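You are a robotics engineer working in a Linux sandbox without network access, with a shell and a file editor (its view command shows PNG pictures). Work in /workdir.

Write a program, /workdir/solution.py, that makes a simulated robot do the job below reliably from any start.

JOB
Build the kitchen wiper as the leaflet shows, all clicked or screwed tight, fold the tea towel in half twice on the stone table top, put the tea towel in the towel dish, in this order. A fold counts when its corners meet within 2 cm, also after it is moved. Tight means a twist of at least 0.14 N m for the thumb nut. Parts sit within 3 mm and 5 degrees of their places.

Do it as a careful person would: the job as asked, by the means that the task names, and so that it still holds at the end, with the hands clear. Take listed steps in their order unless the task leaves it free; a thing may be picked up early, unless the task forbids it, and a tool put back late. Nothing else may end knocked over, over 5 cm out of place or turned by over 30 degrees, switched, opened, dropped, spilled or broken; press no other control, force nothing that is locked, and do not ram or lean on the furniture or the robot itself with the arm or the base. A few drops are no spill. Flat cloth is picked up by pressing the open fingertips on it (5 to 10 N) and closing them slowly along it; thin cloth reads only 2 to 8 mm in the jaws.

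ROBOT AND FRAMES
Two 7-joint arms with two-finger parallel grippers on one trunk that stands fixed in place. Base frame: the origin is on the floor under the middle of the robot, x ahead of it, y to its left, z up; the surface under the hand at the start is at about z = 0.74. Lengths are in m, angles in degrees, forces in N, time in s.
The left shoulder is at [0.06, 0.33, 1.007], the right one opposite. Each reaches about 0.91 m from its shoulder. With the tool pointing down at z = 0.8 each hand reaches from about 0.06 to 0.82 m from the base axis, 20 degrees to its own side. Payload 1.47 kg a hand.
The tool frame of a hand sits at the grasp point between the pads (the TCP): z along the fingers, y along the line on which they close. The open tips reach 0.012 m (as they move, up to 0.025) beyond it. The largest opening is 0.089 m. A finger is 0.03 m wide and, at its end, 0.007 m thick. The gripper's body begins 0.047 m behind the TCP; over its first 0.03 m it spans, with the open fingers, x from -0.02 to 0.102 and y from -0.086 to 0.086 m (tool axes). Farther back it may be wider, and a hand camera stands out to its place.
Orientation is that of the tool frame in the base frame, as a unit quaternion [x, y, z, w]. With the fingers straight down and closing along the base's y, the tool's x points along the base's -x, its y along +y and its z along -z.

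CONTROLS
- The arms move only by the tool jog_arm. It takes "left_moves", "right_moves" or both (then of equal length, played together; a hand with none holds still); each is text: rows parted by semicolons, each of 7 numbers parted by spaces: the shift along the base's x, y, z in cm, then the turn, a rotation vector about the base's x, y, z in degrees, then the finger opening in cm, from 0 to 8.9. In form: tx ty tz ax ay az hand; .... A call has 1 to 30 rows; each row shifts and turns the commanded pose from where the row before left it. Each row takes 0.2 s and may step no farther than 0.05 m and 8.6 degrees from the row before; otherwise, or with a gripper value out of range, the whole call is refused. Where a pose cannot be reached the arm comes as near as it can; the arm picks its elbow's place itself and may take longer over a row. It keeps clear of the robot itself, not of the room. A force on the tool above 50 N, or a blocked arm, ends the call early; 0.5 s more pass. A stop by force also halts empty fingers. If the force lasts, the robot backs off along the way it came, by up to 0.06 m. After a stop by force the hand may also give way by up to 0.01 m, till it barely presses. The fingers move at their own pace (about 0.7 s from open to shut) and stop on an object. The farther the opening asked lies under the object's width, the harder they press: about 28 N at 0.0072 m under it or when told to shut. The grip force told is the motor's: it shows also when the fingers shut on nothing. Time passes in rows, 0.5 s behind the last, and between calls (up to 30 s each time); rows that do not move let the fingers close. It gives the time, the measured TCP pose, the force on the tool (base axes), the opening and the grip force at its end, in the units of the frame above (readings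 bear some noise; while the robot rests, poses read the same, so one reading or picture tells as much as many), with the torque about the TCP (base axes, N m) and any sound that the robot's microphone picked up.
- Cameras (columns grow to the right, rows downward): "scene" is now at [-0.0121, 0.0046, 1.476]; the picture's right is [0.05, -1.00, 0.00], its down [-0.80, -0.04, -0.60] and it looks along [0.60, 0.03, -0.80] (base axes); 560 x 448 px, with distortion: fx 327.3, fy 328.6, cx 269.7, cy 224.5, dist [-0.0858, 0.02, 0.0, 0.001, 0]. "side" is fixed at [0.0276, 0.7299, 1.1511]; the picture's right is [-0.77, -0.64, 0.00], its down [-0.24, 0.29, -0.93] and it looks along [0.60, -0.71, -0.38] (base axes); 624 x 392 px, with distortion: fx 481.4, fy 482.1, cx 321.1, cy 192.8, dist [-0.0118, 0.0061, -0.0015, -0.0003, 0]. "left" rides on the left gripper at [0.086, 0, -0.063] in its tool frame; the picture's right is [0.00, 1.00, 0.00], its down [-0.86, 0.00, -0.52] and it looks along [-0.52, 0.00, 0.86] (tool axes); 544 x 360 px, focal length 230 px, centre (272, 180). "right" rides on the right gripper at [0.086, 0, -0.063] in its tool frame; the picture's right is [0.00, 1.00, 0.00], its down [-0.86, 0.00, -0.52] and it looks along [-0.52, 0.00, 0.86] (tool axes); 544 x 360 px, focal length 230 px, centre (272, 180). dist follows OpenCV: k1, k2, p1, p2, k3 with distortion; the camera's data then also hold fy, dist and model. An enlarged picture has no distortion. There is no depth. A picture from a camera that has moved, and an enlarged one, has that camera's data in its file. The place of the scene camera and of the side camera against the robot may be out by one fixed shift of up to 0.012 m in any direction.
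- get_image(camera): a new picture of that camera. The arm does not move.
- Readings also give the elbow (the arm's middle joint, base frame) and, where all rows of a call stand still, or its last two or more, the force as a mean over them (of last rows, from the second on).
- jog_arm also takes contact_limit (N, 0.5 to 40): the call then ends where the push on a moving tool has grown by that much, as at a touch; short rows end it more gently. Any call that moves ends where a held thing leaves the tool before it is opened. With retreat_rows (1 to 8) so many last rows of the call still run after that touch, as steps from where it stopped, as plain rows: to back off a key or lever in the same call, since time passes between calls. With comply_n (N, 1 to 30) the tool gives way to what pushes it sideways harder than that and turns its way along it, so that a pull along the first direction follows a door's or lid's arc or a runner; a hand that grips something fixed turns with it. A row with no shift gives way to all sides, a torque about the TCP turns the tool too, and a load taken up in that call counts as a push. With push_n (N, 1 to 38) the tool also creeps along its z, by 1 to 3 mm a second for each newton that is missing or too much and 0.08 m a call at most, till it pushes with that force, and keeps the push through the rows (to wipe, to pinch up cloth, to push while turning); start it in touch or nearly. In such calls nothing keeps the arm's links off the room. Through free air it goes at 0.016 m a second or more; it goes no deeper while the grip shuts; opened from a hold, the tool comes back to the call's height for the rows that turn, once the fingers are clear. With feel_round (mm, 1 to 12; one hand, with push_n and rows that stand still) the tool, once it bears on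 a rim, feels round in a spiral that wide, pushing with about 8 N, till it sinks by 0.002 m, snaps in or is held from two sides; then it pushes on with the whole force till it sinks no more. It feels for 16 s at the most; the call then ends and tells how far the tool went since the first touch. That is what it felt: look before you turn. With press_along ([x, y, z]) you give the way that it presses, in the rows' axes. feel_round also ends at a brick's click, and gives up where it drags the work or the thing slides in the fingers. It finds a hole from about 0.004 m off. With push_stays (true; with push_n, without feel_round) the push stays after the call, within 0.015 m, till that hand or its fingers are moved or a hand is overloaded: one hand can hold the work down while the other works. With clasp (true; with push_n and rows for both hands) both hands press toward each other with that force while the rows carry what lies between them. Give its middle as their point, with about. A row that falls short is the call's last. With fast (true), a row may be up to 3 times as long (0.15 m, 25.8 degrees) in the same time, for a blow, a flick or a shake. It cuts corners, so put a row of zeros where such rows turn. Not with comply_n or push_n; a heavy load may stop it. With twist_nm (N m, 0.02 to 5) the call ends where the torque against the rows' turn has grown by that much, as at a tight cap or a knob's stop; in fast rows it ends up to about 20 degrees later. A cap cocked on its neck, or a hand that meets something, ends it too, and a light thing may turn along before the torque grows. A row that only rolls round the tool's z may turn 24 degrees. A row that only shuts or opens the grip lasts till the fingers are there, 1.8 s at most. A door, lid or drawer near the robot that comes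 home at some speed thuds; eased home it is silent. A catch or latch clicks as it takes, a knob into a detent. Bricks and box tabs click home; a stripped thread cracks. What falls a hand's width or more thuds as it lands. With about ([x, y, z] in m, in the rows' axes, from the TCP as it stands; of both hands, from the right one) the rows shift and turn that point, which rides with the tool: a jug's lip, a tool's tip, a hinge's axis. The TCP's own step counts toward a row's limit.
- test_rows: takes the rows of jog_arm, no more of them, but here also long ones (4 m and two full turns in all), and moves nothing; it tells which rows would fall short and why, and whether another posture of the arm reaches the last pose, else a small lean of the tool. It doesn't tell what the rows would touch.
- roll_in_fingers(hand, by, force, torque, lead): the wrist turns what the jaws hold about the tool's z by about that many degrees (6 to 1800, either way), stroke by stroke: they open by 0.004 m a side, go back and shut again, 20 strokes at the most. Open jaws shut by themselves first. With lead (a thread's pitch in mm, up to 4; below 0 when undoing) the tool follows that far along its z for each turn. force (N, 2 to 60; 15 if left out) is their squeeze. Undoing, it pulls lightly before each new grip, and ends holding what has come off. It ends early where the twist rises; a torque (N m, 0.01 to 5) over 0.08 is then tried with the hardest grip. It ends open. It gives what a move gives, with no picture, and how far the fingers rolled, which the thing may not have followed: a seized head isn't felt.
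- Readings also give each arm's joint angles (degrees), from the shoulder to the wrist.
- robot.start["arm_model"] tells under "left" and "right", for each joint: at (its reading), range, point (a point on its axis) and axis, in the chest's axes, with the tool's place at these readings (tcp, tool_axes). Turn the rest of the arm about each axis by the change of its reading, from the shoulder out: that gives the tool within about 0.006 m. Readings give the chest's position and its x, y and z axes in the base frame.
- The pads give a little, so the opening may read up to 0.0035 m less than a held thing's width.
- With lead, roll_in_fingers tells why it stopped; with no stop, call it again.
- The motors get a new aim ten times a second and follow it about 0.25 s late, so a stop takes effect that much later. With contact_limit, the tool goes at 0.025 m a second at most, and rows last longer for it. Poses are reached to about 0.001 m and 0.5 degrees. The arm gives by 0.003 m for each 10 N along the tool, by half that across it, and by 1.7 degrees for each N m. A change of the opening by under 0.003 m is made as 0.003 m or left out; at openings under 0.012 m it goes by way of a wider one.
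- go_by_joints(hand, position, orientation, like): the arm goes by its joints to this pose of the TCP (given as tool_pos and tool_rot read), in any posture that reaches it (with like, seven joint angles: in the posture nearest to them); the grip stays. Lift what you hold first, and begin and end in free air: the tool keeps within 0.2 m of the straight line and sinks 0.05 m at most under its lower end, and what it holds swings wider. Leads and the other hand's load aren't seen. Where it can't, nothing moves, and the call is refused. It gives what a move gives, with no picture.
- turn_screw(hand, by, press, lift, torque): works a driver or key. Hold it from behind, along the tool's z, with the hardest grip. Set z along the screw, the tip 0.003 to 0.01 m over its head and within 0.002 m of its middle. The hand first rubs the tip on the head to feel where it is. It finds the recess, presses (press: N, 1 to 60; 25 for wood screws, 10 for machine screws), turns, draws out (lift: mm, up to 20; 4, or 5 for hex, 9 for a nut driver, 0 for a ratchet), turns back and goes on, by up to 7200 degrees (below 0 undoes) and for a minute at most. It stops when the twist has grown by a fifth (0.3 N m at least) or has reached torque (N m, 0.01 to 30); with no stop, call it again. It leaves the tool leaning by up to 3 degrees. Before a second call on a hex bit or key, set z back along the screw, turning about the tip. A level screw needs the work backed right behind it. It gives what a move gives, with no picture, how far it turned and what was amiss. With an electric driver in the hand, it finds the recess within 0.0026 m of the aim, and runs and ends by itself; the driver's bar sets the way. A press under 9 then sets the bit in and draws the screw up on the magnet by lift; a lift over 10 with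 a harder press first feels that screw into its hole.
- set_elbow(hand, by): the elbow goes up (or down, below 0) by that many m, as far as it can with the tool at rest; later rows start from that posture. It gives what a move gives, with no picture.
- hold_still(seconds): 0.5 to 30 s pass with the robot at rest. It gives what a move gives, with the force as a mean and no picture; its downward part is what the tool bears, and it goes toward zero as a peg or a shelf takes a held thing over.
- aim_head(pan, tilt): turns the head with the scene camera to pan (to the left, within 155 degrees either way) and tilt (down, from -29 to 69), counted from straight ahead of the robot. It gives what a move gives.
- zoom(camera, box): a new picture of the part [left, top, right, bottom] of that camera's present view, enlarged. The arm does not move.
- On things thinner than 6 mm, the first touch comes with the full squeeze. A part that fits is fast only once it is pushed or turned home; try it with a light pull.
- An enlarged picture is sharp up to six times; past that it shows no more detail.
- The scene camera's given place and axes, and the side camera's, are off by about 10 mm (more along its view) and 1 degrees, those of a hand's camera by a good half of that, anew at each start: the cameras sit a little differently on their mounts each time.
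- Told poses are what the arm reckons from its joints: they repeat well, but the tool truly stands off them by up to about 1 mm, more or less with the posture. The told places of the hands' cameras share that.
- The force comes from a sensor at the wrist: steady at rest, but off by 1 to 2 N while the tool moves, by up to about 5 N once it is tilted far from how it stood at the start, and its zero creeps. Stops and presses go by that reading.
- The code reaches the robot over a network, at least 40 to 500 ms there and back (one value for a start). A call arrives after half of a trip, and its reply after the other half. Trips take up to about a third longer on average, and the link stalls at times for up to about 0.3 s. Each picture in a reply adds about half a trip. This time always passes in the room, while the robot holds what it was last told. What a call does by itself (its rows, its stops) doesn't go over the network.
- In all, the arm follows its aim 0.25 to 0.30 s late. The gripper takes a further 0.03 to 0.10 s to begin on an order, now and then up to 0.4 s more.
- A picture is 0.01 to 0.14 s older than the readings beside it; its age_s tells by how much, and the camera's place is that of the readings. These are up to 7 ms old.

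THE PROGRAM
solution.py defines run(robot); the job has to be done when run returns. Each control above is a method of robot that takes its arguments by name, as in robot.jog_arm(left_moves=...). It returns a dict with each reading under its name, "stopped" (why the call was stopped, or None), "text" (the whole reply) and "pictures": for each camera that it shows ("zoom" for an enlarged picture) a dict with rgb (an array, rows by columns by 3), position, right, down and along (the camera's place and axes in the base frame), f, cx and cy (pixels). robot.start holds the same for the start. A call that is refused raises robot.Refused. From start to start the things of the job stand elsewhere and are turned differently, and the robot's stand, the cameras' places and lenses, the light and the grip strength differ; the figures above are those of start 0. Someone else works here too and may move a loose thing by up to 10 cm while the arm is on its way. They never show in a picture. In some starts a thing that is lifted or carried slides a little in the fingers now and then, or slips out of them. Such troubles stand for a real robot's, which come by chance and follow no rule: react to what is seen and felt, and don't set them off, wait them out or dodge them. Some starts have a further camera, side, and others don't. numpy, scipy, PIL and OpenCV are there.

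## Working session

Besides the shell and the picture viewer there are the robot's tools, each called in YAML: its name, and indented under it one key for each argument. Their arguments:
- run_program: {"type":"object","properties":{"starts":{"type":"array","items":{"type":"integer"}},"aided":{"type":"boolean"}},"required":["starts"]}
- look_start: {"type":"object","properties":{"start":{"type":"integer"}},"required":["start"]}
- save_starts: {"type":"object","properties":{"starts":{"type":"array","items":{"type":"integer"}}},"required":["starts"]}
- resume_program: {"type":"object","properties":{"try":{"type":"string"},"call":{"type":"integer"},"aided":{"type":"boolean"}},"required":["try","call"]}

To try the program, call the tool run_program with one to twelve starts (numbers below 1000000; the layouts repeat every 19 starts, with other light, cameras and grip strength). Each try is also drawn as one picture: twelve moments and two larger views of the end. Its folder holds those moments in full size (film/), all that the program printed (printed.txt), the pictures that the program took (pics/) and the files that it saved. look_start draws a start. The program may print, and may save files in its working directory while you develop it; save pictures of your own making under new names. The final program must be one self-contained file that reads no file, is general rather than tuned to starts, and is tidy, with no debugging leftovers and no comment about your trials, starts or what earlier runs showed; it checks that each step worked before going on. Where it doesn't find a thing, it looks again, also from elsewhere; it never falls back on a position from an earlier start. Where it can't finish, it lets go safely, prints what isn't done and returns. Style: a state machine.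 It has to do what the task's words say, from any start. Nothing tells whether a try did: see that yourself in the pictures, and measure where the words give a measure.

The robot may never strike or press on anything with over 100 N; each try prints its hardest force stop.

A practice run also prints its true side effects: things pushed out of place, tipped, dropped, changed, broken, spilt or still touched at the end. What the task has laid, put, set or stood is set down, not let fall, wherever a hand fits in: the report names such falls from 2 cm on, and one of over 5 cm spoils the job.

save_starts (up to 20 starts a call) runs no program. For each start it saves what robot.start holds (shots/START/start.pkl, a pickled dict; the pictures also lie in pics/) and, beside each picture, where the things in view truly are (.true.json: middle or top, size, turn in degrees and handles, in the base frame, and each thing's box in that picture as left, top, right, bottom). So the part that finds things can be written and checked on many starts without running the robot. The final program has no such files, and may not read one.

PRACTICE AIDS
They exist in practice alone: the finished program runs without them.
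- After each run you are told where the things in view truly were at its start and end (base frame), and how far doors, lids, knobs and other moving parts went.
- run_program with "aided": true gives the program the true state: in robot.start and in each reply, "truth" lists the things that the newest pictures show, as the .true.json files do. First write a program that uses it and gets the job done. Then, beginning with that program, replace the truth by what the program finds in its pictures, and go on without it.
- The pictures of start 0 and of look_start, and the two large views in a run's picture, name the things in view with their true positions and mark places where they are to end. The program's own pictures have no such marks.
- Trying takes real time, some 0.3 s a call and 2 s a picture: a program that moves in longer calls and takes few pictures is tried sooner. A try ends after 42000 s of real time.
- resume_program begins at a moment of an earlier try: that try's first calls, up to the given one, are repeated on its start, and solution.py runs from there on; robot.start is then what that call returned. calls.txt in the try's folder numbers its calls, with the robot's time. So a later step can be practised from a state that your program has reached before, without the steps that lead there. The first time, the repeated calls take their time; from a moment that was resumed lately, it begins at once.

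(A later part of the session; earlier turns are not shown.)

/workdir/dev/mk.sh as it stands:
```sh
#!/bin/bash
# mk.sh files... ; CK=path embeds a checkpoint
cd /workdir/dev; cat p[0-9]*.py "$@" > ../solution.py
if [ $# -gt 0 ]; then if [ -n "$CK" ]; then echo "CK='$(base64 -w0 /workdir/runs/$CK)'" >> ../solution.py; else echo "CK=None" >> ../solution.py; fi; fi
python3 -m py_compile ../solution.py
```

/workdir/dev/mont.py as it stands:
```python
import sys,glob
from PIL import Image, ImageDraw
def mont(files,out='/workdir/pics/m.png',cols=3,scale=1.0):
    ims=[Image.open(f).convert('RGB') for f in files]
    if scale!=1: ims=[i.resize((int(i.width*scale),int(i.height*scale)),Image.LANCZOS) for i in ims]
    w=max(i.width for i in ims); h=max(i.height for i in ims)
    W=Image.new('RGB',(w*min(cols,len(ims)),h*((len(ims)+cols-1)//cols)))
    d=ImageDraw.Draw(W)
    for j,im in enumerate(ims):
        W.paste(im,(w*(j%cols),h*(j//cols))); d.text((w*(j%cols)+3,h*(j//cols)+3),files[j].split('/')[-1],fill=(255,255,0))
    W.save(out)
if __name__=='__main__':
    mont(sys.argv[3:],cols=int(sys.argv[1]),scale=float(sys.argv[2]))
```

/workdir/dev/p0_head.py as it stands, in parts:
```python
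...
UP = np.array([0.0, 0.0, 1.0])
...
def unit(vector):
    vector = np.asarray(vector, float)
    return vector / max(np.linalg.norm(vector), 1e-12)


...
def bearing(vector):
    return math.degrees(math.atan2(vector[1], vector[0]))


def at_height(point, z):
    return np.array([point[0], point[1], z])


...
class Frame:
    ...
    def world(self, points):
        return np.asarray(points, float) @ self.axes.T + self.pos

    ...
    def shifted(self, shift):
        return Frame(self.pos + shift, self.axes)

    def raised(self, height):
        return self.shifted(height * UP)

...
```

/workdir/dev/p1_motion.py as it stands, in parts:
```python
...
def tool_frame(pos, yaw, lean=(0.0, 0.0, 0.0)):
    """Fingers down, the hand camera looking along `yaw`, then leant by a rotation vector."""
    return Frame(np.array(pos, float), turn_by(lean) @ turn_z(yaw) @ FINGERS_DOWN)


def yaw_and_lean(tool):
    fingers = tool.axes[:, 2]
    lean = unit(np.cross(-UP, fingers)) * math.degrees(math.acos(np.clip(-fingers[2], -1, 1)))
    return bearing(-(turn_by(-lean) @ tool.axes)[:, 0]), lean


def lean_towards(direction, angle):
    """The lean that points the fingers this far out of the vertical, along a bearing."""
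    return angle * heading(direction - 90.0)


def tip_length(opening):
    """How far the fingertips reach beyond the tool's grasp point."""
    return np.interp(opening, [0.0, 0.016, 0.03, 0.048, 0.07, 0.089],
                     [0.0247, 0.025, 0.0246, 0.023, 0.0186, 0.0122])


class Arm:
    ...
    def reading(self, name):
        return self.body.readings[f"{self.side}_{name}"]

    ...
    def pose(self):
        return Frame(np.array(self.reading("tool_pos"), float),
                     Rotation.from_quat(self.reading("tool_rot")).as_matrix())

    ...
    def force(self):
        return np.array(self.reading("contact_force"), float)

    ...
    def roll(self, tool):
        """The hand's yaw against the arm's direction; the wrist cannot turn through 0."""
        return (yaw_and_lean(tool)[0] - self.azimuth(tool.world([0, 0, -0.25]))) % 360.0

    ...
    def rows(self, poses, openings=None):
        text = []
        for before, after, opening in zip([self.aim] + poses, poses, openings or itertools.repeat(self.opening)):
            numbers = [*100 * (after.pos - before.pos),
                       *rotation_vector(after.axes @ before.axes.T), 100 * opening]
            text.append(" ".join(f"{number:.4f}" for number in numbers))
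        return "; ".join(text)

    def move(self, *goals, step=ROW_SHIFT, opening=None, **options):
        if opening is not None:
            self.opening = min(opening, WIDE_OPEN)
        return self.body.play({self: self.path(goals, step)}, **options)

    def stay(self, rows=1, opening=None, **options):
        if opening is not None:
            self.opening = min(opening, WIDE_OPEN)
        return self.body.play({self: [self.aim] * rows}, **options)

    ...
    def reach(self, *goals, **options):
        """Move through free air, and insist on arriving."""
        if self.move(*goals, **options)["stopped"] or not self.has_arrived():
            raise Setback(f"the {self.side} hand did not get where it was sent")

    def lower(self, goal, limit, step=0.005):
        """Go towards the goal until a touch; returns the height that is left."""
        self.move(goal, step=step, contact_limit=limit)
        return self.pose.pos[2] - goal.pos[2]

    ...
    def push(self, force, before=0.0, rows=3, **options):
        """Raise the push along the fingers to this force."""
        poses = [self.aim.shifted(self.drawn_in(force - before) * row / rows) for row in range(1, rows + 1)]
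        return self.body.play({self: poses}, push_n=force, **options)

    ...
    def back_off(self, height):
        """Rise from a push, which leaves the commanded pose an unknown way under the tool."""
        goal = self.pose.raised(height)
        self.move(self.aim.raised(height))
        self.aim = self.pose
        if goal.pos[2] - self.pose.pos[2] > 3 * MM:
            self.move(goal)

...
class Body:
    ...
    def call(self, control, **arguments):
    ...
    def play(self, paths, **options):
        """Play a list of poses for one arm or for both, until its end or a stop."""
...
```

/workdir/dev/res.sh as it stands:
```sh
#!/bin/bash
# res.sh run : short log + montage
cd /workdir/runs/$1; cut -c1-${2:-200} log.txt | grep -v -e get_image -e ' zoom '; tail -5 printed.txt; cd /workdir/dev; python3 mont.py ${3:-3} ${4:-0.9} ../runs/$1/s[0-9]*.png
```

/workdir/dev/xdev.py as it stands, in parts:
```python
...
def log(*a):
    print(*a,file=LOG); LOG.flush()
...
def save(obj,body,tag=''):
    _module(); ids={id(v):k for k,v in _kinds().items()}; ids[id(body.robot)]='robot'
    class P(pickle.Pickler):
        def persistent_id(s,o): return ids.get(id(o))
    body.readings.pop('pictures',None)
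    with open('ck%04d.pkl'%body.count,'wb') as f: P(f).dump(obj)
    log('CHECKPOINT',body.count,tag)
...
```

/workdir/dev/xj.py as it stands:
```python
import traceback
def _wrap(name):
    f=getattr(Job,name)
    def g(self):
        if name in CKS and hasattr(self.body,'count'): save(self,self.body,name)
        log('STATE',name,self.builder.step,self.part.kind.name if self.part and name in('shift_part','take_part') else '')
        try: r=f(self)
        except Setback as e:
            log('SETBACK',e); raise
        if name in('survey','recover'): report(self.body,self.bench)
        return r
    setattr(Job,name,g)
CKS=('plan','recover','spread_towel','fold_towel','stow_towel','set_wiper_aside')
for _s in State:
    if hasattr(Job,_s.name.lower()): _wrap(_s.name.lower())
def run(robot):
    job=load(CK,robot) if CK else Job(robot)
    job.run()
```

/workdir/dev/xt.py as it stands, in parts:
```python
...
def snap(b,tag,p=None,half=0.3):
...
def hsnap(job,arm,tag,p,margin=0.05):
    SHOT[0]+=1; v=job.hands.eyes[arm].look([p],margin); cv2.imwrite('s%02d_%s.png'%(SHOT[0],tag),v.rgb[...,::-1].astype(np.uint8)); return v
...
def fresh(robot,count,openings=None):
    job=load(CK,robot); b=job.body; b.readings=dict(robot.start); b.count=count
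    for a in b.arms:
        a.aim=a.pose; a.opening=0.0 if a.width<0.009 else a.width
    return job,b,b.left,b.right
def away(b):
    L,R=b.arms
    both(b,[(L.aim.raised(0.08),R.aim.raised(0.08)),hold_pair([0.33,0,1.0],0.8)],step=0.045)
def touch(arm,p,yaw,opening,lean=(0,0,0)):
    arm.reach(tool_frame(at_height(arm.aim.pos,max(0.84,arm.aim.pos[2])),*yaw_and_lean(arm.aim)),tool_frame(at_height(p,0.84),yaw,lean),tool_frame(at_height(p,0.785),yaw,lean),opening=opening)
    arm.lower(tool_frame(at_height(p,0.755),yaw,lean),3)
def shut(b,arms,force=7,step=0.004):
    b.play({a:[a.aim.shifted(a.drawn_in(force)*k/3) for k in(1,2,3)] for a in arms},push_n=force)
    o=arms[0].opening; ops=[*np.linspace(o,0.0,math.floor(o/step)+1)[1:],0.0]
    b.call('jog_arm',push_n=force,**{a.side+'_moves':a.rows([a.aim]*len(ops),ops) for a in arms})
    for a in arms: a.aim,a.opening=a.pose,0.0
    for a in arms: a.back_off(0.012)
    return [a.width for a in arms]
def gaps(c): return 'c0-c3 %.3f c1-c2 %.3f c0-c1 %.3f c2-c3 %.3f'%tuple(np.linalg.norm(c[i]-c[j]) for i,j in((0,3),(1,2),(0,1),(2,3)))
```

resume_program:
  try: "032_start6"
  call: 524
  aided: true

```text
start 6: the program ran to its end; ended at 900 s after 39 calls; force stops 0; side effects: none; picture: runs/033_start6/film.png
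truly, at the start (base frame, m): wiper head middle [0.381, 0.098, 0.757], turned 94.0 degrees; rubber strip middle [0.311, 0.15, 0.746], turned -90.0 degrees; clamp bar middle [0.536, 0.048, 0.744], turned 89.0 degrees; wiper handle middle [0.462, 0.379, 0.754], turned -92.0 degrees; black button middle [0.578, 0.269, 0.745], turned -177.0 degrees; black button middle [0.315, 0.471, 0.745], turned 37.0 degrees; black button middle [0.312, 0.308, 0.745], turned 93.0 degrees; black button middle [0.659, 0.348, 0.745], turned -73.0 degrees; thumb nut middle [0.661, 0.491, 0.746], turned 47.0 degrees; thumb nut middle [0.298, 0.386, 0.746], turned -62.0 degrees; grip pad middle [0.251, 0.221, 0.745], turned -22.0 degrees; grip pad middle [0.521, 0.232, 0.745], turned 87.0 degrees; hanging eyelet middle [0.622, 0.299, 0.749], turned 33.0 degrees; tea towel middle [0.495, -0.135, 0.755], its own corners [[0.447, -0.034, 0.741], [0.415, -0.105, 0.741], [0.559, -0.286, 0.741], [0.616, -0.106, 0.741]], 41% lying open; stone table top top [0.59, 0.0, 0.74], turned -90.0 degrees; towel dish top [0.483, -0.445, 0.744], turned -84.0 degrees
truly, at the end (base frame, m): wiper head middle [0.377, 0.402, 0.757], turned 179.0 degrees; rubber strip middle [0.377, 0.398, 0.753], turned -1.0 degrees; clamp bar middle [0.377, 0.402, 0.755], turned 179.0 degrees; wiper handle middle [0.378, 0.495, 0.755], turned 0.0 degrees; black button middle [0.445, 0.4, 0.765], turned -128.0 degrees; black button middle [0.485, 0.399, 0.765], turned 45.0 degrees; black button middle [0.309, 0.403, 0.765], turned 159.0 degrees; black button middle [0.269, 0.404, 0.765], turned -45.0 degrees; thumb nut middle [0.401, 0.401, 0.77], turned 77.0 degrees; thumb nut middle [0.353, 0.402, 0.77], turned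 -17.0 degrees; grip pad middle [0.379, 0.539, 0.769], turned 68.0 degrees; grip pad middle [0.378, 0.503, 0.769], turned 156.0 degrees; hanging eyelet middle [0.379, 0.587, 0.756], turned 102.0 degrees; tea towel middle [0.419, -0.087, 0.751], its own corners [[0.525, 0.05, 0.741], [0.453, -0.154, 0.741], [0.496, -0.064, 0.748], [0.462, -0.062, 0.745]], 29% lying open; stone table top top [0.59, 0.0, 0.74], turned -90.0 degrees; towel dish top [0.483, -0.445, 0.744], turned -84.0 degrees
```

```bash
cd /workdir/dev && ./res.sh 033_start6 130 4 0.7 | grep -v 'jog_ '
```

```text
TOWEL start [[0.357, 0.178, 0.741], [0.33, -0.073, 0.742], [0.667, -0.116, 0.741], [0.691, 0.111, 0.741]] {'centre': [0.516, 0.03,
[0.0027, 0.0024]
TOWEL pinched [[0.378, 0.174, 0.741], [0.351, -0.077, 0.742], [0.66, -0.117, 0.741], [0.686, 0.122, 0.741]] {'centre': [0.521, 0.0
TOWEL up [[0.533, 0.158, 0.779], [0.499, -0.084, 0.774], [0.512, -0.099, 0.781], [0.535, 0.141, 0.782]] {'centre': [0.522, 0.03, 0
TOWEL fold1 [[0.496, 0.122, 0.741], [0.486, -0.129, 0.744], [0.5, -0.137, 0.741], [0.497, 0.107, 0.743]] {'centre': [0.413, -0.006
c0-c3 0.015 c1-c2 0.016 c0-c1 0.251 c2-c3 0.244
CHECKPOINT 548 fold1
[0.0024]
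TOWEL up [[0.492, 0.12, 0.741], [0.451, -0.13, 0.744], [0.463, 0.024, 0.766], [0.448, 0.039, 0.776]] {'centre': [0.416, 0.0, 0.802
TOWEL fold2 [[0.525, 0.05, 0.741], [0.453, -0.154, 0.741], [0.496, -0.064, 0.748], [0.462, -0.062, 0.745]] {'centre': [0.419, -0.0
c0-c3 0.129 c1-c2 0.100 c0-c1 0.216 c2-c3 0.034
CHECKPOINT 563 fold2
```

View /workdir/pics/m.png

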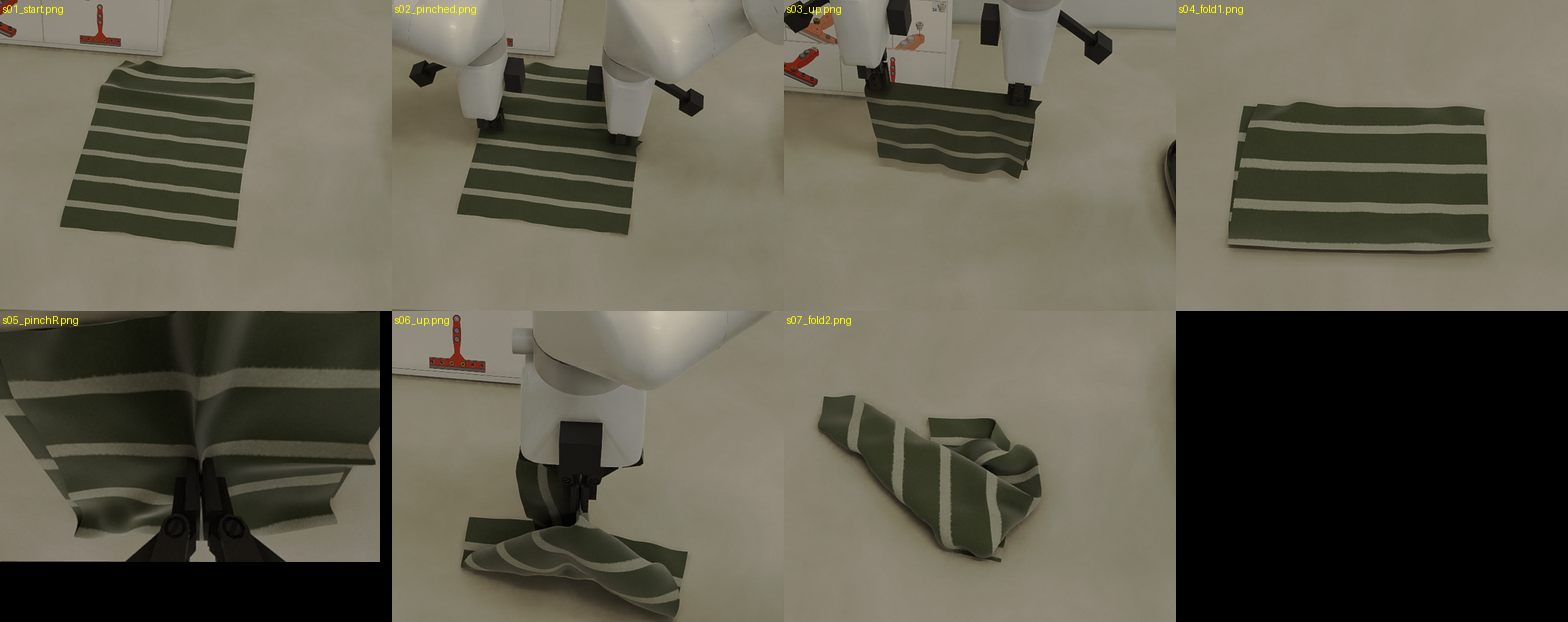

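```bash
cd /workdir/dev && cat >> xt.py <<'EOF'
def edge_pinch(b,arm,p,inward,inside,outside,lean=0,force=7,anchor=1.0,flip=False,step=0.004):
    """p on the edge; inner finger's face `inside` in, outer finger's face `outside` out. anchor 1: inner finger stays, -1: outer stays."""
    o=inside+outside; mid=np.array(p)+inward*(inside-outside)/2
    yaw=bearing(inward)+(-90 if flip else 90)
    if not 40<arm.roll(tool_frame(mid,yaw))<320: yaw+=180
    ln=lean_towards(bearing(inward),lean); t=tool_frame([0,0,0],yaw,ln); off=t.world([0,0,0.0245])
    touch(arm,mid-at_height(off,0),yaw,o,ln)
    arm.push(force)
    ops=[*np.linspace(o,0.0,math.floor(o/step)+1)[1:],0.0]
    poses=[arm.aim.shifted(inward*anchor*(o-k)/2) for k in ops]
    b.call('jog_arm',push_n=force,**{arm.side+'_moves':arm.rows(poses,ops)}); arm.aim,arm.opening=arm.pose,0.0
    arm.back_off(0.012)
    return arm.width
EOF
cat > xe.py <<'EOF'
def run(robot):
    job,b,L,R=fresh(robot,548)
    c=snap(b,'start',(0.45,0,0.74),0.2)
    across=unit(c[0]-c[1]+c[3]-c[2]); across[2]=0; along=np.array([across[1],-across[0],0]); yaw=bearing(across)
    def after(tag):
        log('RESULT',tag,R.width,R.reading('finger_force')); hsnap(job,R,tag,R.pose.pos-0.03*UP,0.07); R.reach(R.aim.raised(-0.008)); R.stay(2,opening=0.05); R.reach(R.aim.raised(0.06))
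    log(edge_pinch(b,R,c[2]-0.05*along,across,0.03,0.015,0,anchor=0)); after('edge0')
    log(edge_pinch(b,R,c[2]-0.13*along,across,0.03,0.015,5,anchor=1)); after('edge5')
    log(edge_pinch(b,R,c[3]-0.05*along,-across,0.03,0.025,5,anchor=1)); after('edge5L')
    p=c.mean(axis=0)-0.088*along
    touch(R,p,yaw+90,0.04); shut(b,[R],16); after('f16')
    touch(R,p,yaw+180,0.075); shut(b,[R],10,0.02); after('wide')
    away(b); c=snap(b,'end',(0.45,0,0.74),0.2)
EOF
CK=026_start6/ck0470.pkl ./mk.sh xdev.py xj.py xt.py xe.py
```

```text
(no output)
```

resume_program:
  try: "033_start6"
  call: 548
  aided: true

```text
start 6: the program ran to its end; ended at 970 s after 54 calls; force stops 0; side effects: none; picture: runs/034_start6/film.png
truly, at the start (base frame, m): wiper head middle [0.381, 0.098, 0.757], turned 94.0 degrees; rubber strip middle [0.311, 0.15, 0.746], turned -90.0 degrees; clamp bar middle [0.536, 0.048, 0.744], turned 89.0 degrees; wiper handle middle [0.462, 0.379, 0.754], turned -92.0 degrees; black button middle [0.578, 0.269, 0.745], turned -177.0 degrees; black button middle [0.315, 0.471, 0.745], turned 37.0 degrees; black button middle [0.312, 0.308, 0.745], turned 93.0 degrees; black button middle [0.659, 0.348, 0.745], turned -73.0 degrees; thumb nut middle [0.661, 0.491, 0.746], turned 47.0 degrees; thumb nut middle [0.298, 0.386, 0.746], turned -62.0 degrees; grip pad middle [0.251, 0.221, 0.745], turned -22.0 degrees; grip pad middle [0.521, 0.232, 0.745], turned 87.0 degrees; hanging eyelet middle [0.622, 0.299, 0.749], turned 33.0 degrees; tea towel middle [0.495, -0.135, 0.755], its own corners [[0.447, -0.034, 0.741], [0.415, -0.105, 0.741], [0.559, -0.286, 0.741], [0.616, -0.106, 0.741]], 41% lying open; stone table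 top top [0.59, 0.0, 0.74], turned -90.0 degrees; towel dish top [0.483, -0.445, 0.744], turned -84.0 degrees
truly, at the end (base frame, m): wiper head middle [0.377, 0.402, 0.757], turned 179.0 degrees; rubber strip middle [0.377, 0.398, 0.753], turned -1.0 degrees; clamp bar middle [0.377, 0.402, 0.755], turned 179.0 degrees; wiper handle middle [0.378, 0.495, 0.755], turned 0.0 degrees; black button middle [0.445, 0.4, 0.765], turned -128.0 degrees; black button middle [0.485, 0.399, 0.765], turned 45.0 degrees; black button middle [0.309, 0.403, 0.765], turned 159.0 degrees; black button middle [0.269, 0.404, 0.765], turned -45.0 degrees; thumb nut middle [0.401, 0.401, 0.77], turned 77.0 degrees; thumb nut middle [0.353, 0.402, 0.77], turned -17.0 degrees; grip pad middle [0.379, 0.539, 0.769], turned 68.0 degrees; grip pad middle [0.378, 0.503, 0.769], turned 156.0 degrees; hanging eyelet middle [0.379, 0.587, 0.756], turned 102.0 degrees; tea towel middle [0.413, -0.028, 0.749], its own corners [[0.512, 0.048, 0.741], [0.486, -0.139, 0.744], [0.476, -0.142, 0.744], [0.504, 0.035, 0.743]], 38% lying open; stone table top top [0.59, 0.0, 0.74], turned -90.0 degrees; towel dish top [0.483, -0.445, 0.744], turned -84.0 degrees
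```

```bash
cd /workdir/dev && ./res.sh 034_start6 130 4 0.7 | grep -e RESULT -e push_n
```

```text
553 t876.8 jog_ r 3 {'push_n': 7} [ 0.4506 -0.1288  0.7656] y179.1 l0.4 F [-0.3  0.5  6. ] Tz 0.01 g 0.0448 0.8 
554 t885.1 jog_ r 12 {'push_n': 7} [ 0.451  -0.1281  0.7673] y179.5 l0.7 F [0.3 1.6 7. ] Tz 0.0 g 0.0024 10.4 
RESULT edge0 0.0024 10.3
563 t895.7 jog_ r 3 {'push_n': 7} [ 0.3705 -0.1307  0.7665] y179.1 l4.7 F [ 0.  -1.1  5.7] Tz 0.0 g 0.0456 1.5 
564 t898.8 jog_ r 12 {'push_n': 7} [ 0.3712 -0.1089  0.7667] y179.0 l5.0 F [-0.5 -1.7  7.2] Tz 0.01 g 0.0027 14.2 
RESULT edge5 0.0027 13.4
572 t913.1 jog_ r 3 {'push_n': 7} [0.4464 0.1088 0.764 ] y-0.8 l4.5 F [-0.7  0.8  5.3] Tz 0.02 g 0.0559 1.0 
573 t916.6 jog_ r 14 {'push_n': 7} [0.4463 0.0821 0.7671] y-0.6 l4.5 F [0.3 1.6 5.7] Tz -0.01 g 0.0011 0.9 
RESULT edge5L 0.0 22.5
582 t932.2 jog_ r 3 {'push_n': 16} [ 0.408  -0.0085  0.7661] y179.1 l0.3 F [-1.5 -1.1 14.6] Tz 0.0 g 0.0405 1.9 
583 t940.8 jog_ r 11 {'push_n': 16} [ 0.4094 -0.008   0.7674] y179.2 l0.6 F [-0.8 -0.5 15.9] Tz 0.03 g 0.0084 28.0 
RESULT f16 0.0027 12.8
592 t954.3 jog_ r 3 {'push_n': 10} [ 0.408  -0.0078  0.7596] y-91.0 l0.2 F [0.3 0.6 9.1] Tz -0.03 g 0.0748 3.0 
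593 t957.7 jog_ r 4 {'push_n': 10} [ 0.4086 -0.0074  0.7683] y-91.0 l0.8 F [ 0.7  0.5 10.4] Tz -0.02 g 0.01 26.1 
RESULT wide 0.0041 9.5
```

View /workdir/pics/m.png

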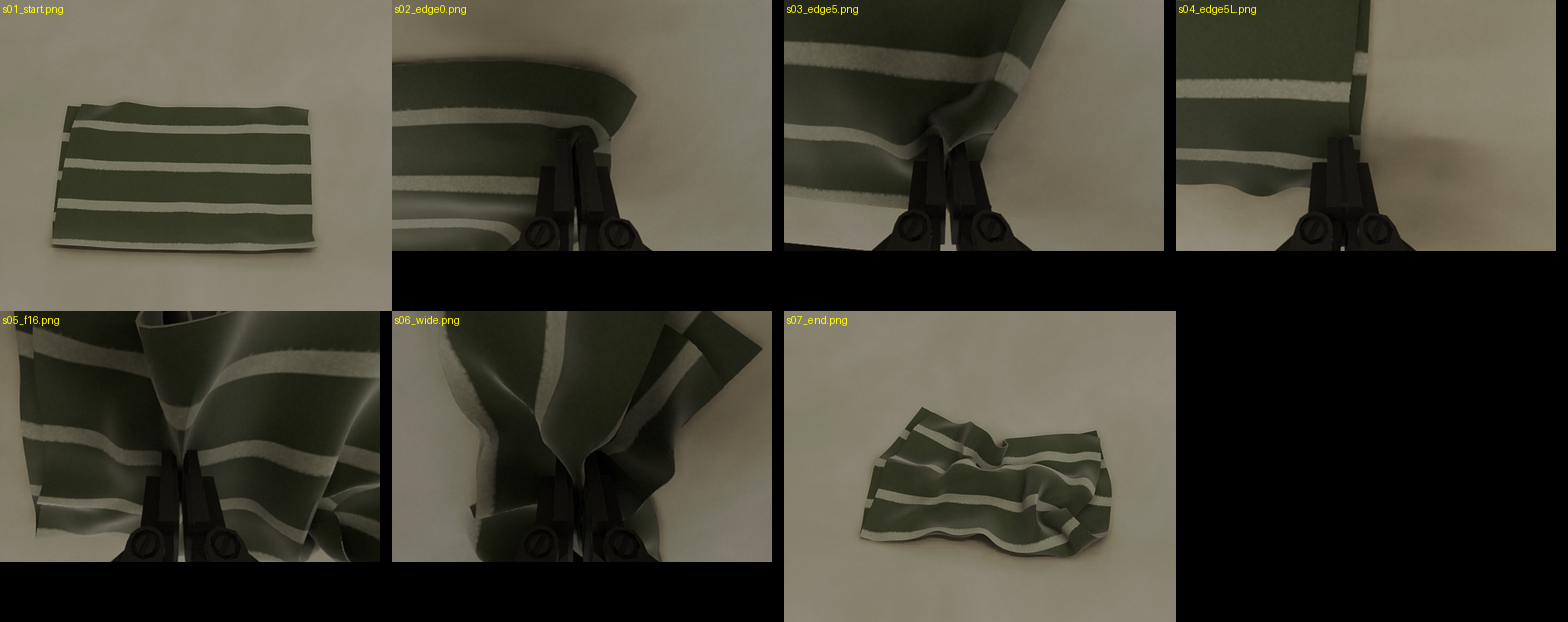

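```bash
cd /workdir/dev && cat > xe.py <<'EOF'
def run(robot):
    job,b,L,R=fresh(robot,548)
    c=snap(b,'start',(0.45,0,0.74),0.2)
    across=unit(at_height(c[0]-c[1]+c[3]-c[2],0)); along=np.array([across[1],-across[0],0]); yaw=bearing(across)
    p=c.mean(axis=0)-0.07*along
    touch(R,p,yaw+90,0.04); log(shut(b,[R],16)); hsnap(job,R,'pinchR',R.pose.pos-0.03*UP,0.1); snap(b,'pinched',(0.45,0,0.74),0.2)
    R.reach(R.aim.raised(0.15),step=0.015); c=snap(b,'up',(0.45,0,0.84),0.2); hsnap(job,R,'upR',R.pose.pos-0.08*UP,0.12)
    R.reach(R.aim.shifted([0,-0.135,-0.135]),R.aim.shifted([0,-0.175,-0.152]),step=0.012)
    R.stay(2,opening=0.04); away(b); c=snap(b,'fold2',(0.45,-0.1,0.74),0.2); log(gaps(c)); save(job,b,'fold2')
EOF
CK=026_start6/ck0470.pkl ./mk.sh xdev.py xj.py xt.py xe.py
```

```text
(no output)
```

resume_program:
  try: "033_start6"
  call: 548
  aided: true

```text
start 6: the program ran to its end; ended at 901 s after 20 calls; force stops 0; side effects: none; picture: runs/035_start6/film.png
truly, at the start (base frame, m): wiper head middle [0.381, 0.098, 0.757], turned 94.0 degrees; rubber strip middle [0.311, 0.15, 0.746], turned -90.0 degrees; clamp bar middle [0.536, 0.048, 0.744], turned 89.0 degrees; wiper handle middle [0.462, 0.379, 0.754], turned -92.0 degrees; black button middle [0.578, 0.269, 0.745], turned -177.0 degrees; black button middle [0.315, 0.471, 0.745], turned 37.0 degrees; black button middle [0.312, 0.308, 0.745], turned 93.0 degrees; black button middle [0.659, 0.348, 0.745], turned -73.0 degrees; thumb nut middle [0.661, 0.491, 0.746], turned 47.0 degrees; thumb nut middle [0.298, 0.386, 0.746], turned -62.0 degrees; grip pad middle [0.251, 0.221, 0.745], turned -22.0 degrees; grip pad middle [0.521, 0.232, 0.745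], turned 87.0 degrees; hanging eyelet middle [0.622, 0.299, 0.749], turned 33.0 degrees; tea towel middle [0.495, -0.135, 0.755], its own corners [[0.447, -0.034, 0.741], [0.415, -0.105, 0.741], [0.559, -0.286, 0.741], [0.616, -0.106, 0.741]], 41% lying open; stone table top top [0.59, 0.0, 0.74], turned -90.0 degrees; towel dish top [0.483, -0.445, 0.744], turned -84.0 degrees
truly, at the end (base frame, m): wiper head middle [0.377, 0.402, 0.757], turned 179.0 degrees; rubber strip middle [0.377, 0.398, 0.753], turned -1.0 degrees; clamp bar middle [0.377, 0.402, 0.755], turned 179.0 degrees; wiper handle middle [0.378, 0.495, 0.755], turned 0.0 degrees; black button middle [0.445, 0.4, 0.765], turned -128.0 degrees; black button middle [0.485, 0.399, 0.765], turned 45.0 degrees; black button middle [0.309, 0.403, 0.765], turned 159.0 degrees; black button middle [0.269, 0.404, 0.765], turned -45.0 degrees; thumb nut middle [0.401, 0.401, 0.77], turned 77.0 degrees; thumb nut middle [0.353, 0.402, 0.77], turned -17.0 degrees; grip pad middle [0.379, 0.539, 0.769], turned 68.0 degrees; grip pad middle [0.378, 0.503, 0.769], turned 156.0 degrees; hanging eyelet middle [0.379, 0.587, 0.756], turned 102.0 degrees; tea towel middle [0.429, -0.097, 0.75], its own corners [[0.514, 0.067, 0.747], [0.492, -0.149, 0.741], [0.503, -0.084, 0.744], [0.464, -0.075, 0.742]], 32% lying open; stone table top top [0.59, 0.0, 0.74], turned -90.0 degrees; towel dish top [0.483, -0.445, 0.744], turned -84.0 degrees
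```

```bash
cd /workdir/dev && ./res.sh 035_start6 130 3 0.8 
```

```text
TOWEL start [[0.496, 0.122, 0.741], [0.486, -0.129, 0.744], [0.5, -0.137, 0.741], [0.497, 0.107, 0.743]] {'centre': [0.413, -0.006
551 t873.7 jog_ r 17  [ 0.4252 -0.008   0.785 ] y179.4 l0.1 F [0.1 0.3 0.3] Tz 0.0 g 0.0397 0.1 
552 t875.6 jog_ r 7 {'contact_limit': 3} [ 0.4249 -0.0079  0.767 ] y179.3 l0.1 F [0.3 0.2 1.1] Tz 0.0 g 0.0397 0.3 stopped in row 
553 t876.9 jog_ r 3 {'push_n': 16} [ 0.4257 -0.0072  0.7662] y179.4 l0.5 F [-2.4 -1.6 16.5] Tz 0.0 g 0.0405 2.4 
554 t884.8 jog_ r 11 {'push_n': 16} [ 0.4268 -0.0066  0.767 ] y179.3 l0.5 F [-0.9 -0.9 15.9] Tz 0.0 g 0.0027 5.1 
555 t885.6 jog_ r 1  [ 0.4233 -0.009   0.7692] y179.3 l0.4 F [ 0.3  0.  -0.2] Tz 0.0 g 0.0024 4.0 
556 t886.5 jog_ r 1  [ 0.4266 -0.0072  0.7792] y179.3 l0.4 F [0. 0. 0.] Tz 0.0 g 0.0024 4.7 
[0.0024]
TOWEL pinched [[0.496, 0.121, 0.741], [0.494, -0.126, 0.745], [0.5, -0.121, 0.742], [0.497, 0.095, 0.743]] {'centre': [0.415, -0.0
560 t890.2 jog_ r 11  [ 0.4267 -0.0068  0.9289] y179.3 l0.4 F [ 0.   0.1 -0.3] Tz 0.01 g 0.0024 4.2 
TOWEL up [[0.495, 0.121, 0.741], [0.486, -0.131, 0.744], [0.489, 0.004, 0.787], [0.484, 0.018, 0.795]] {'centre': [0.43, -0.004, 0
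564 t895.9 jog_ r 21  [ 0.4267 -0.1813  0.7771] y179.2 l0.4 F [0.1 0.2 0.7] Tz 0.0 g 0.0024 4.6 
565 t897.3 jog_ r 2  [ 0.4266 -0.1815  0.7772] y179.2 l0.4 F [0.  0.1 0.2] Tz 0.0 g 0.0397 0.1 
566 t900.8 jog_ l 14  [0.3295 0.3996 1.0009] y-90.2 l0.2 F [ 0.5  0.4 -0.2] Tz 0.01 g 0.0348 0.1 
566 t900.8 jog_ r 14  [ 0.3291 -0.3999  1.0005] y89.7 l0.3 F [0.1 0.3 0.3] Tz 0.0 g 0.0397 0.0 
TOWEL fold2 [[0.514, 0.067, 0.747], [0.492, -0.149, 0.741], [0.503, -0.084, 0.744], [0.464, -0.075, 0.742]] {'centre': [0.429, -0.
c0-c3 0.151 c1-c2 0.066 c0-c1 0.217 c2-c3 0.040
CHECKPOINT 568 fold2
```

View /workdir/pics/m.png

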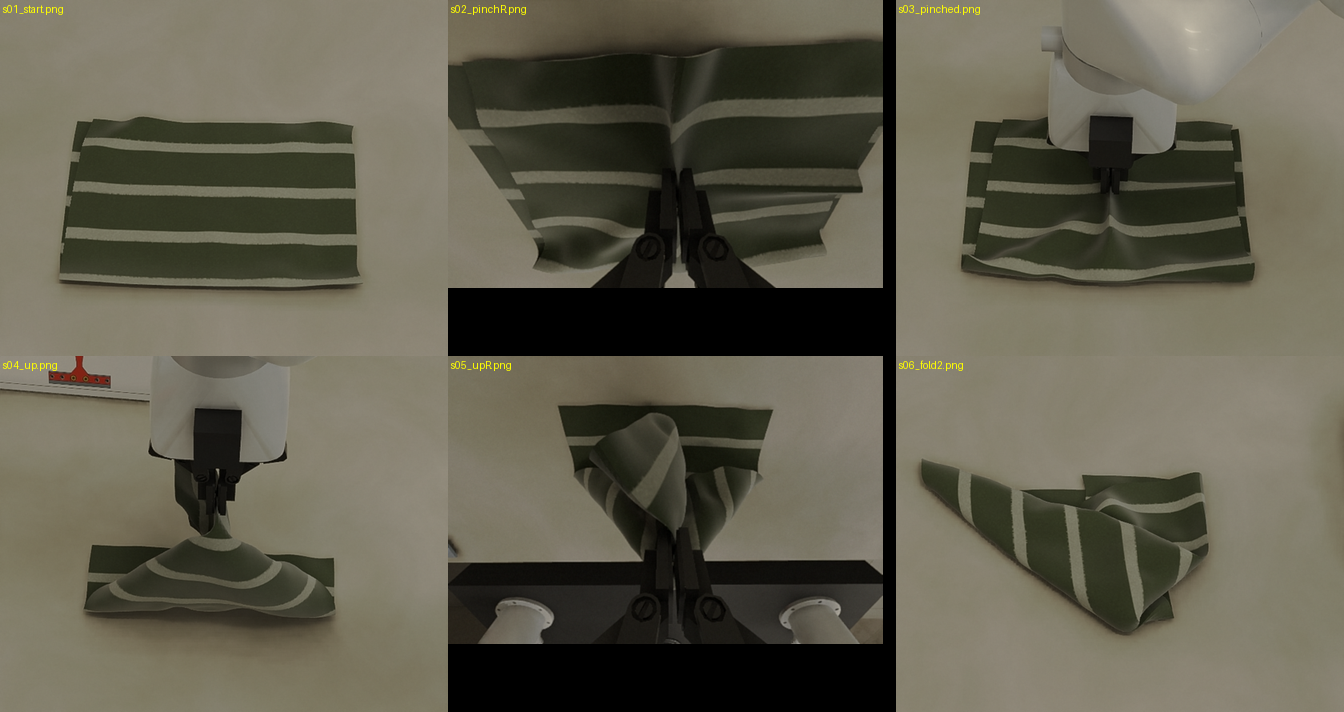

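```bash
cd /workdir/dev && cat > xe.py <<'EOF'
def run(robot):
    job,b,L,R=fresh(robot,548)
    c=snap(b,'start',(0.45,0,0.74),0.2)
    across=unit(at_height(c[0]-c[1]+c[3]-c[2],0)); along=np.array([across[1],-across[0],0]); yaw=bearing(across)
    for tag,p in (('table',c[2]-0.05*along-0.02*across),('two',c[2]-0.05*along+0.04*across),('one',c[0]-0.015*along-0.004*across)):
        touch(R,p,180,0.0); R.back_off(0.004); out=[]
        for k in range(14):
            R.move(R.aim.raised(-0.0006)); R.stay(3); out.append('%.1f:%.1f'%(R.pose.pos[2]*1000-760,R.force[2]))
        log('RESULT',tag,*out); R.back_off(0.02)
    def after(tag):
        w=R.width; hsnap(job,R,tag,R.pose.pos-0.03*UP,0.07); R.reach(R.aim.raised(0.05),step=0.015); c=snap(b,tag,R.pose.pos,0.12)
        log('RESULT',tag,w,R.width,c.tolist()); R.reach(R.aim.raised(-0.058),step=0.015); R.stay(2,opening=0.04); R.reach(R.aim.raised(0.06))
    log(edge_pinch(b,R,c[2]-0.03*along+0.004*across,across,0.024,0.012,2.5,anchor=1)); after('edgeR')
    log(edge_pinch(b,R,c[3]-0.03*along,-across,0.024,0.02,0,anchor=1)); after('edgeL')
    away(b); c=snap(b,'end',(0.45,0,0.74),0.2)
EOF
CK=026_start6/ck0470.pkl ./mk.sh xdev.py xj.py xt.py xe.py
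```

```text
(no output)
```

resume_program:
  try: "033_start6"
  call: 548
  aided: true

```text
start 6: the program ran to its end; ended at 1031 s after 131 calls; force stops 0; side effects: none; picture: runs/036_start6/film.png
truly, at the start (base frame, m): wiper head middle [0.381, 0.098, 0.757], turned 94.0 degrees; rubber strip middle [0.311, 0.15, 0.746], turned -90.0 degrees; clamp bar middle [0.536, 0.048, 0.744], turned 89.0 degrees; wiper handle middle [0.462, 0.379, 0.754], turned -92.0 degrees; black button middle [0.578, 0.269, 0.745], turned -177.0 degrees; black button middle [0.315, 0.471, 0.745], turned 37.0 degrees; black button middle [0.312, 0.308, 0.745], turned 93.0 degrees; black button middle [0.659, 0.348, 0.745], turned -73.0 degrees; thumb nut middle [0.661, 0.491, 0.746], turned 47.0 degrees; thumb nut middle [0.298, 0.386, 0.746], turned -62.0 degrees; grip pad middle [0.251, 0.221, 0.745], turned -22.0 degrees; grip pad middle [0.521, 0.232, 0.745], turned 87.0 degrees; hanging eyelet middle [0.622, 0.299, 0.749], turned 33.0 degrees; tea towel middle [0.495, -0.135, 0.755], its own corners [[0.447, -0.034, 0.741], [0.415, -0.105, 0.741], [0.559, -0.286, 0.741], [0.616, -0.106, 0.741]], 41% lying open; stone table top top [0.59, 0.0, 0.74], turned -90.0 degrees; towel dish top [0.483, -0.445, 0.744], turned -84.0 degrees
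truly, at the end (base frame, m): wiper head middle [0.377, 0.402, 0.757], turned 179.0 degrees; rubber strip middle [0.377, 0.398, 0.753], turned -1.0 degrees; clamp bar middle [0.377, 0.402, 0.755], turned 179.0 degrees; wiper handle middle [0.378, 0.495, 0.755], turned 0.0 degrees; black button middle [0.445, 0.4, 0.765], turned -128.0 degrees; black button middle [0.485, 0.399, 0.765], turned 45.0 degrees; black button middle [0.309, 0.403, 0.765], turned 159.0 degrees; black button middle [0.269, 0.404, 0.765], turned -45.0 degrees; thumb nut middle [0.401, 0.401, 0.77], turned 77.0 degrees; thumb nut middle [0.353, 0.402, 0.77], turned -17.0 degrees; grip pad middle [0.379, 0.539, 0.769], turned 68.0 degrees; grip pad middle [0.378, 0.503, 0.769], turned 156.0 degrees; hanging eyelet middle [0.379, 0.587, 0.756], turned 102.0 degrees; tea towel middle [0.421, -0.014, 0.744], its own corners [[0.499, 0.117, 0.741], [0.501, -0.133, 0.745], [0.494, -0.126, 0.772], [0.509, 0.093, 0.741]], 48% lying open; stone table top top [0.59, 0.0, 0.74], turned -90.0 degrees; towel dish top [0.483, -0.445, 0.744], turned -84.0 degrees
```

```bash
cd /workdir/dev && ./res.sh 036_start6 230 3 0.8 | grep -e RESULT -e push_n
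```

```text
RESULT table 8.2:-0.1 7.2:0.1 7.1:0.1 6.3:0.0 6.2:0.0 5.1:0.2 4.7:2.1 4.7:2.1 4.7:3.1 4.7:5.5 4.7:8.0 4.7:7.9 4.7:10.3 4.7:10.2
RESULT two 10.4:0.3 9.8:0.4 8.6:0.4 8.6:0.5 7.6:0.4 7.6:0.3 7.1:1.8 7.0:2.8 6.9:4.9 6.9:4.9 6.8:6.8 6.8:6.7 6.8:8.4 6.8:8.2
RESULT one 10.3:0.4 10.3:0.5 8.9:0.5 8.9:0.4 8.1:0.7 7.4:1.5 7.4:1.4 7.1:2.6 7.0:4.4 6.9:4.4 6.9:5.9 6.9:6.0 6.9:6.9 6.9:6.8
652 t990.3 jog_ r 3 {'push_n': 7} [ 0.47   -0.1274  0.7661] y179.4 l2.8 F [-0.2  0.1  5.8] Tz 0.01 g 0.0359 0.5 
653 t993.1 jog_ r 10 {'push_n': 7} [ 0.47   -0.1099  0.7674] y179.2 l2.8 F [ 0.6 -1.1  5.5] Tz 0.01 g 0.0024 16.7 
RESULT edgeR 0.0024 0.0024 [[0.497, 0.12, 0.741], [0.493, -0.13, 0.744], [0.492, -0.111, 0.819], [0.506, 0.09, 0.744]]
665 t1011.0 jog_ r 3 {'push_n': 7} [0.4682 0.1063 0.766 ] y-0.7 l0.3 F [ 0.3 -0.6  6.7] Tz 0.01 g 0.0448 1.3 
666 t1014.1 jog_ r 12 {'push_n': 7} [0.4675 0.0857 0.7675] y-0.7 l0.4 F [-0.2  0.8  6.9] Tz 0.0 g 0.0011 28.2 
RESULT edgeL 0.0008 0.0008 [[0.497, 0.118, 0.741], [0.501, -0.133, 0.745], [0.494, -0.125, 0.772], [0.505, 0.081, 0.809]]
```

View /workdir/pics/m.png

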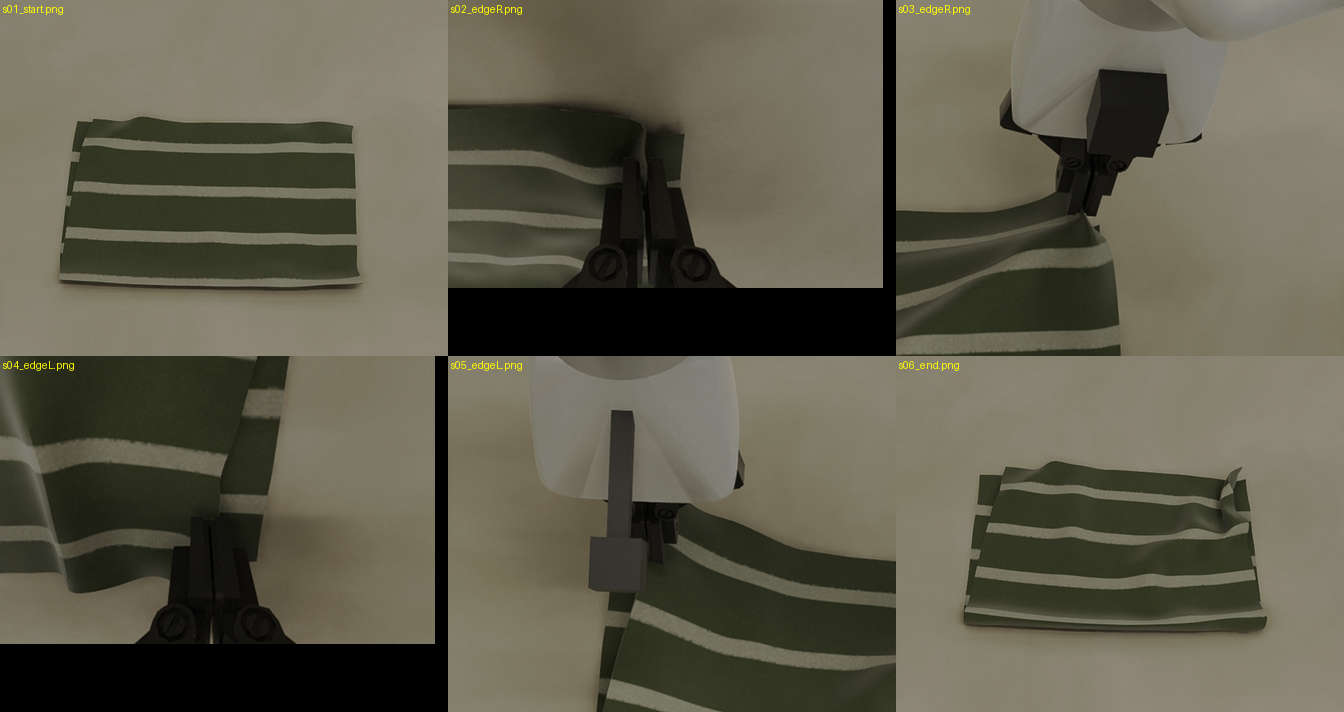

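```bash
cd /workdir/dev
cat >> xt.py <<'EOF'
def leant(tip,yaw,inward,lean,o):
    """tool with the inner finger's pad-side tip edge at `tip`"""
    t=tool_frame([0,0,0],yaw,lean_towards(bearing(inward),lean)); s=np.sign(t.axes[:,1]@inward)
    return t.shifted(tip-t.world([0,s*o/2,tip_length(o)]))
def cop(arm,t0,inward):
    T=np.array(arm.reading('torque'))-t0; F=arm.force; r=-UP*0.024
    T=T-np.cross(r,F)
    return float(np.cross(UP,T)@inward/max(F[2],0.5))*1000
EOF
cat > xe.py <<'EOF'
def run(robot):
    job,b,L,R=fresh(robot,548)
    c=snap(b,'start',(0.45,0,0.74),0.2)
    across=unit(at_height(c[0]-c[1]+c[3]-c[2],0)); along=np.array([across[1],-across[0],0])
    o=0.04; inward=across; yaw=bearing(inward)+90; tip=at_height(c[2]-0.03*along+0.004*across+0.028*inward,0.742)
    g=leant(tip,yaw,inward,1.0,o)
    R.reach(g.raised(0.1),g.raised(0.012),opening=o); R.stay(3); t0=np.array(R.reading('torque'))
    R.lower(g.raised(-0.005),3); R.push(12); R.stay(3,push_n=12)
    for ln in (1,1.5,2,2.5,3,3.5,4,4.5,4,3.5,3,2.5):
        s=np.sign(R.aim.axes[:,1]@inward); tp=R.aim.world([0,s*o/2,tip_length(o)])
        g=leant(at_height(tip,tp[2]),yaw,inward,ln,o); b.play({R:[g]*4},push_n=12)
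        log('RESULT',ln,(yaw_and_lean(R.pose)[1]@lean_towards(bearing(inward),1)).round(2),R.pose.pos[2],R.force[2],round(cop(R,t0,inward),1))
    for oo,d in ((0.036,2.1),(0.032,2.2),(0.028,2.3),(0.024,2.4),(0.02,2.5),(0.016,2.5),(0.012,2.5),(0.008,2.3),(0.004,1.7),(0.0,1.1)):
        s=np.sign(R.aim.axes[:,1]@inward); tp=R.aim.world([0,s*R.opening/2,tip_length(R.opening)])
        ln=math.degrees(math.asin(d/(oo*1000+7.5))); g=leant(at_height(tip,tp[2]),yaw,inward,ln,oo); R.opening=oo; b.play({R:[g]*3},push_n=12)
        log('RESULT',oo,round(ln,1),(yaw_and_lean(R.pose)[1]@lean_towards(bearing(inward),1)).round(2),R.pose.pos[2],R.force[2],round(cop(R,t0,inward),1),R.width)
        if oo in(0.028,0.02,0.012): hsnap(job,R,'c',R.pose.pos-0.03*UP,0.04)
    R.back_off(0.012)
    w=R.width; hsnap(job,R,'e',R.pose.pos-0.03*UP,0.07); R.reach(R.aim.raised(0.05),step=0.015); c=snap(b,'up',R.pose.pos,0.12)
    log('RESULT',w,R.width,c.tolist())
EOF
CK=026_start6/ck0470.pkl ./mk.sh xdev.py xj.py xt.py xe.py
```

```text
(no output)
```

resume_program:
  try: "033_start6"
  call: 548
  aided: true

```text
start 6: the program ran to its end; ended at 915 s after 38 calls; force stops 0; side effects: green towel is still touched; picture: runs/037_start6/film.png
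truly, at the start (base frame, m): wiper head middle [0.381, 0.098, 0.757], turned 94.0 degrees; rubber strip middle [0.311, 0.15, 0.746], turned -90.0 degrees; clamp bar middle [0.536, 0.048, 0.744], turned 89.0 degrees; wiper handle middle [0.462, 0.379, 0.754], turned -92.0 degrees; black button middle [0.578, 0.269, 0.745], turned -177.0 degrees; black button middle [0.315, 0.471, 0.745], turned 37.0 degrees; black button middle [0.312, 0.308, 0.745], turned 93.0 degrees; black button middle [0.659, 0.348, 0.745], turned -73.0 degrees; thumb nut middle [0.661, 0.491, 0.746], turned 47.0 degrees; thumb nut middle [0.298, 0.386, 0.746], turned -62.0 degrees; grip pad middle [0.251, 0.221, 0.745], turned -22.0 degrees; grip pad middle [0.521, 0.232, 0.745], turned 87.0 degrees; hanging eyelet middle [0.622, 0.299, 0.749], turned 33.0 degrees; tea towel middle [0.495, -0.135, 0.755], its own corners [[0.447, -0.034, 0.741], [0.415, -0.105, 0.741], [0.559, -0.286, 0.741], [0.616, -0.106, 0.741]], 41% lying open; stone table top top [0.59, 0.0, 0.74], turned -90.0 degrees; towel dish top [0.483, -0.445, 0.744], turned -84.0 degrees
truly, at the end (base frame, m): wiper head middle [0.377, 0.402, 0.757], turned 179.0 degrees; rubber strip middle [0.377, 0.398, 0.753], turned -1.0 degrees; clamp bar middle [0.377, 0.402, 0.755], turned 179.0 degrees; wiper handle middle [0.378, 0.495, 0.755], turned 0.0 degrees; black button middle [0.445, 0.4, 0.765], turned -128.0 degrees; black button middle [0.485, 0.399, 0.765], turned 45.0 degrees; black button middle [0.309, 0.403, 0.765], turned 159.0 degrees; black button middle [0.269, 0.404, 0.765], turned -45.0 degrees; thumb nut middle [0.401, 0.401, 0.77], turned 77.0 degrees; thumb nut middle [0.353, 0.402, 0.77], turned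 -17.0 degrees; grip pad middle [0.379, 0.539, 0.769], turned 68.0 degrees; grip pad middle [0.378, 0.503, 0.769], turned 156.0 degrees; hanging eyelet middle [0.379, 0.587, 0.756], turned 102.0 degrees; tea towel middle [0.421, -0.016, 0.754], its own corners [[0.499, 0.114, 0.741], [0.48, -0.104, 0.813], [0.498, -0.104, 0.805], [0.501, 0.099, 0.743]], 46% lying open; stone table top top [0.59, 0.0, 0.74], turned -90.0 degrees; towel dish top [0.483, -0.445, 0.744], turned -84.0 degrees
```

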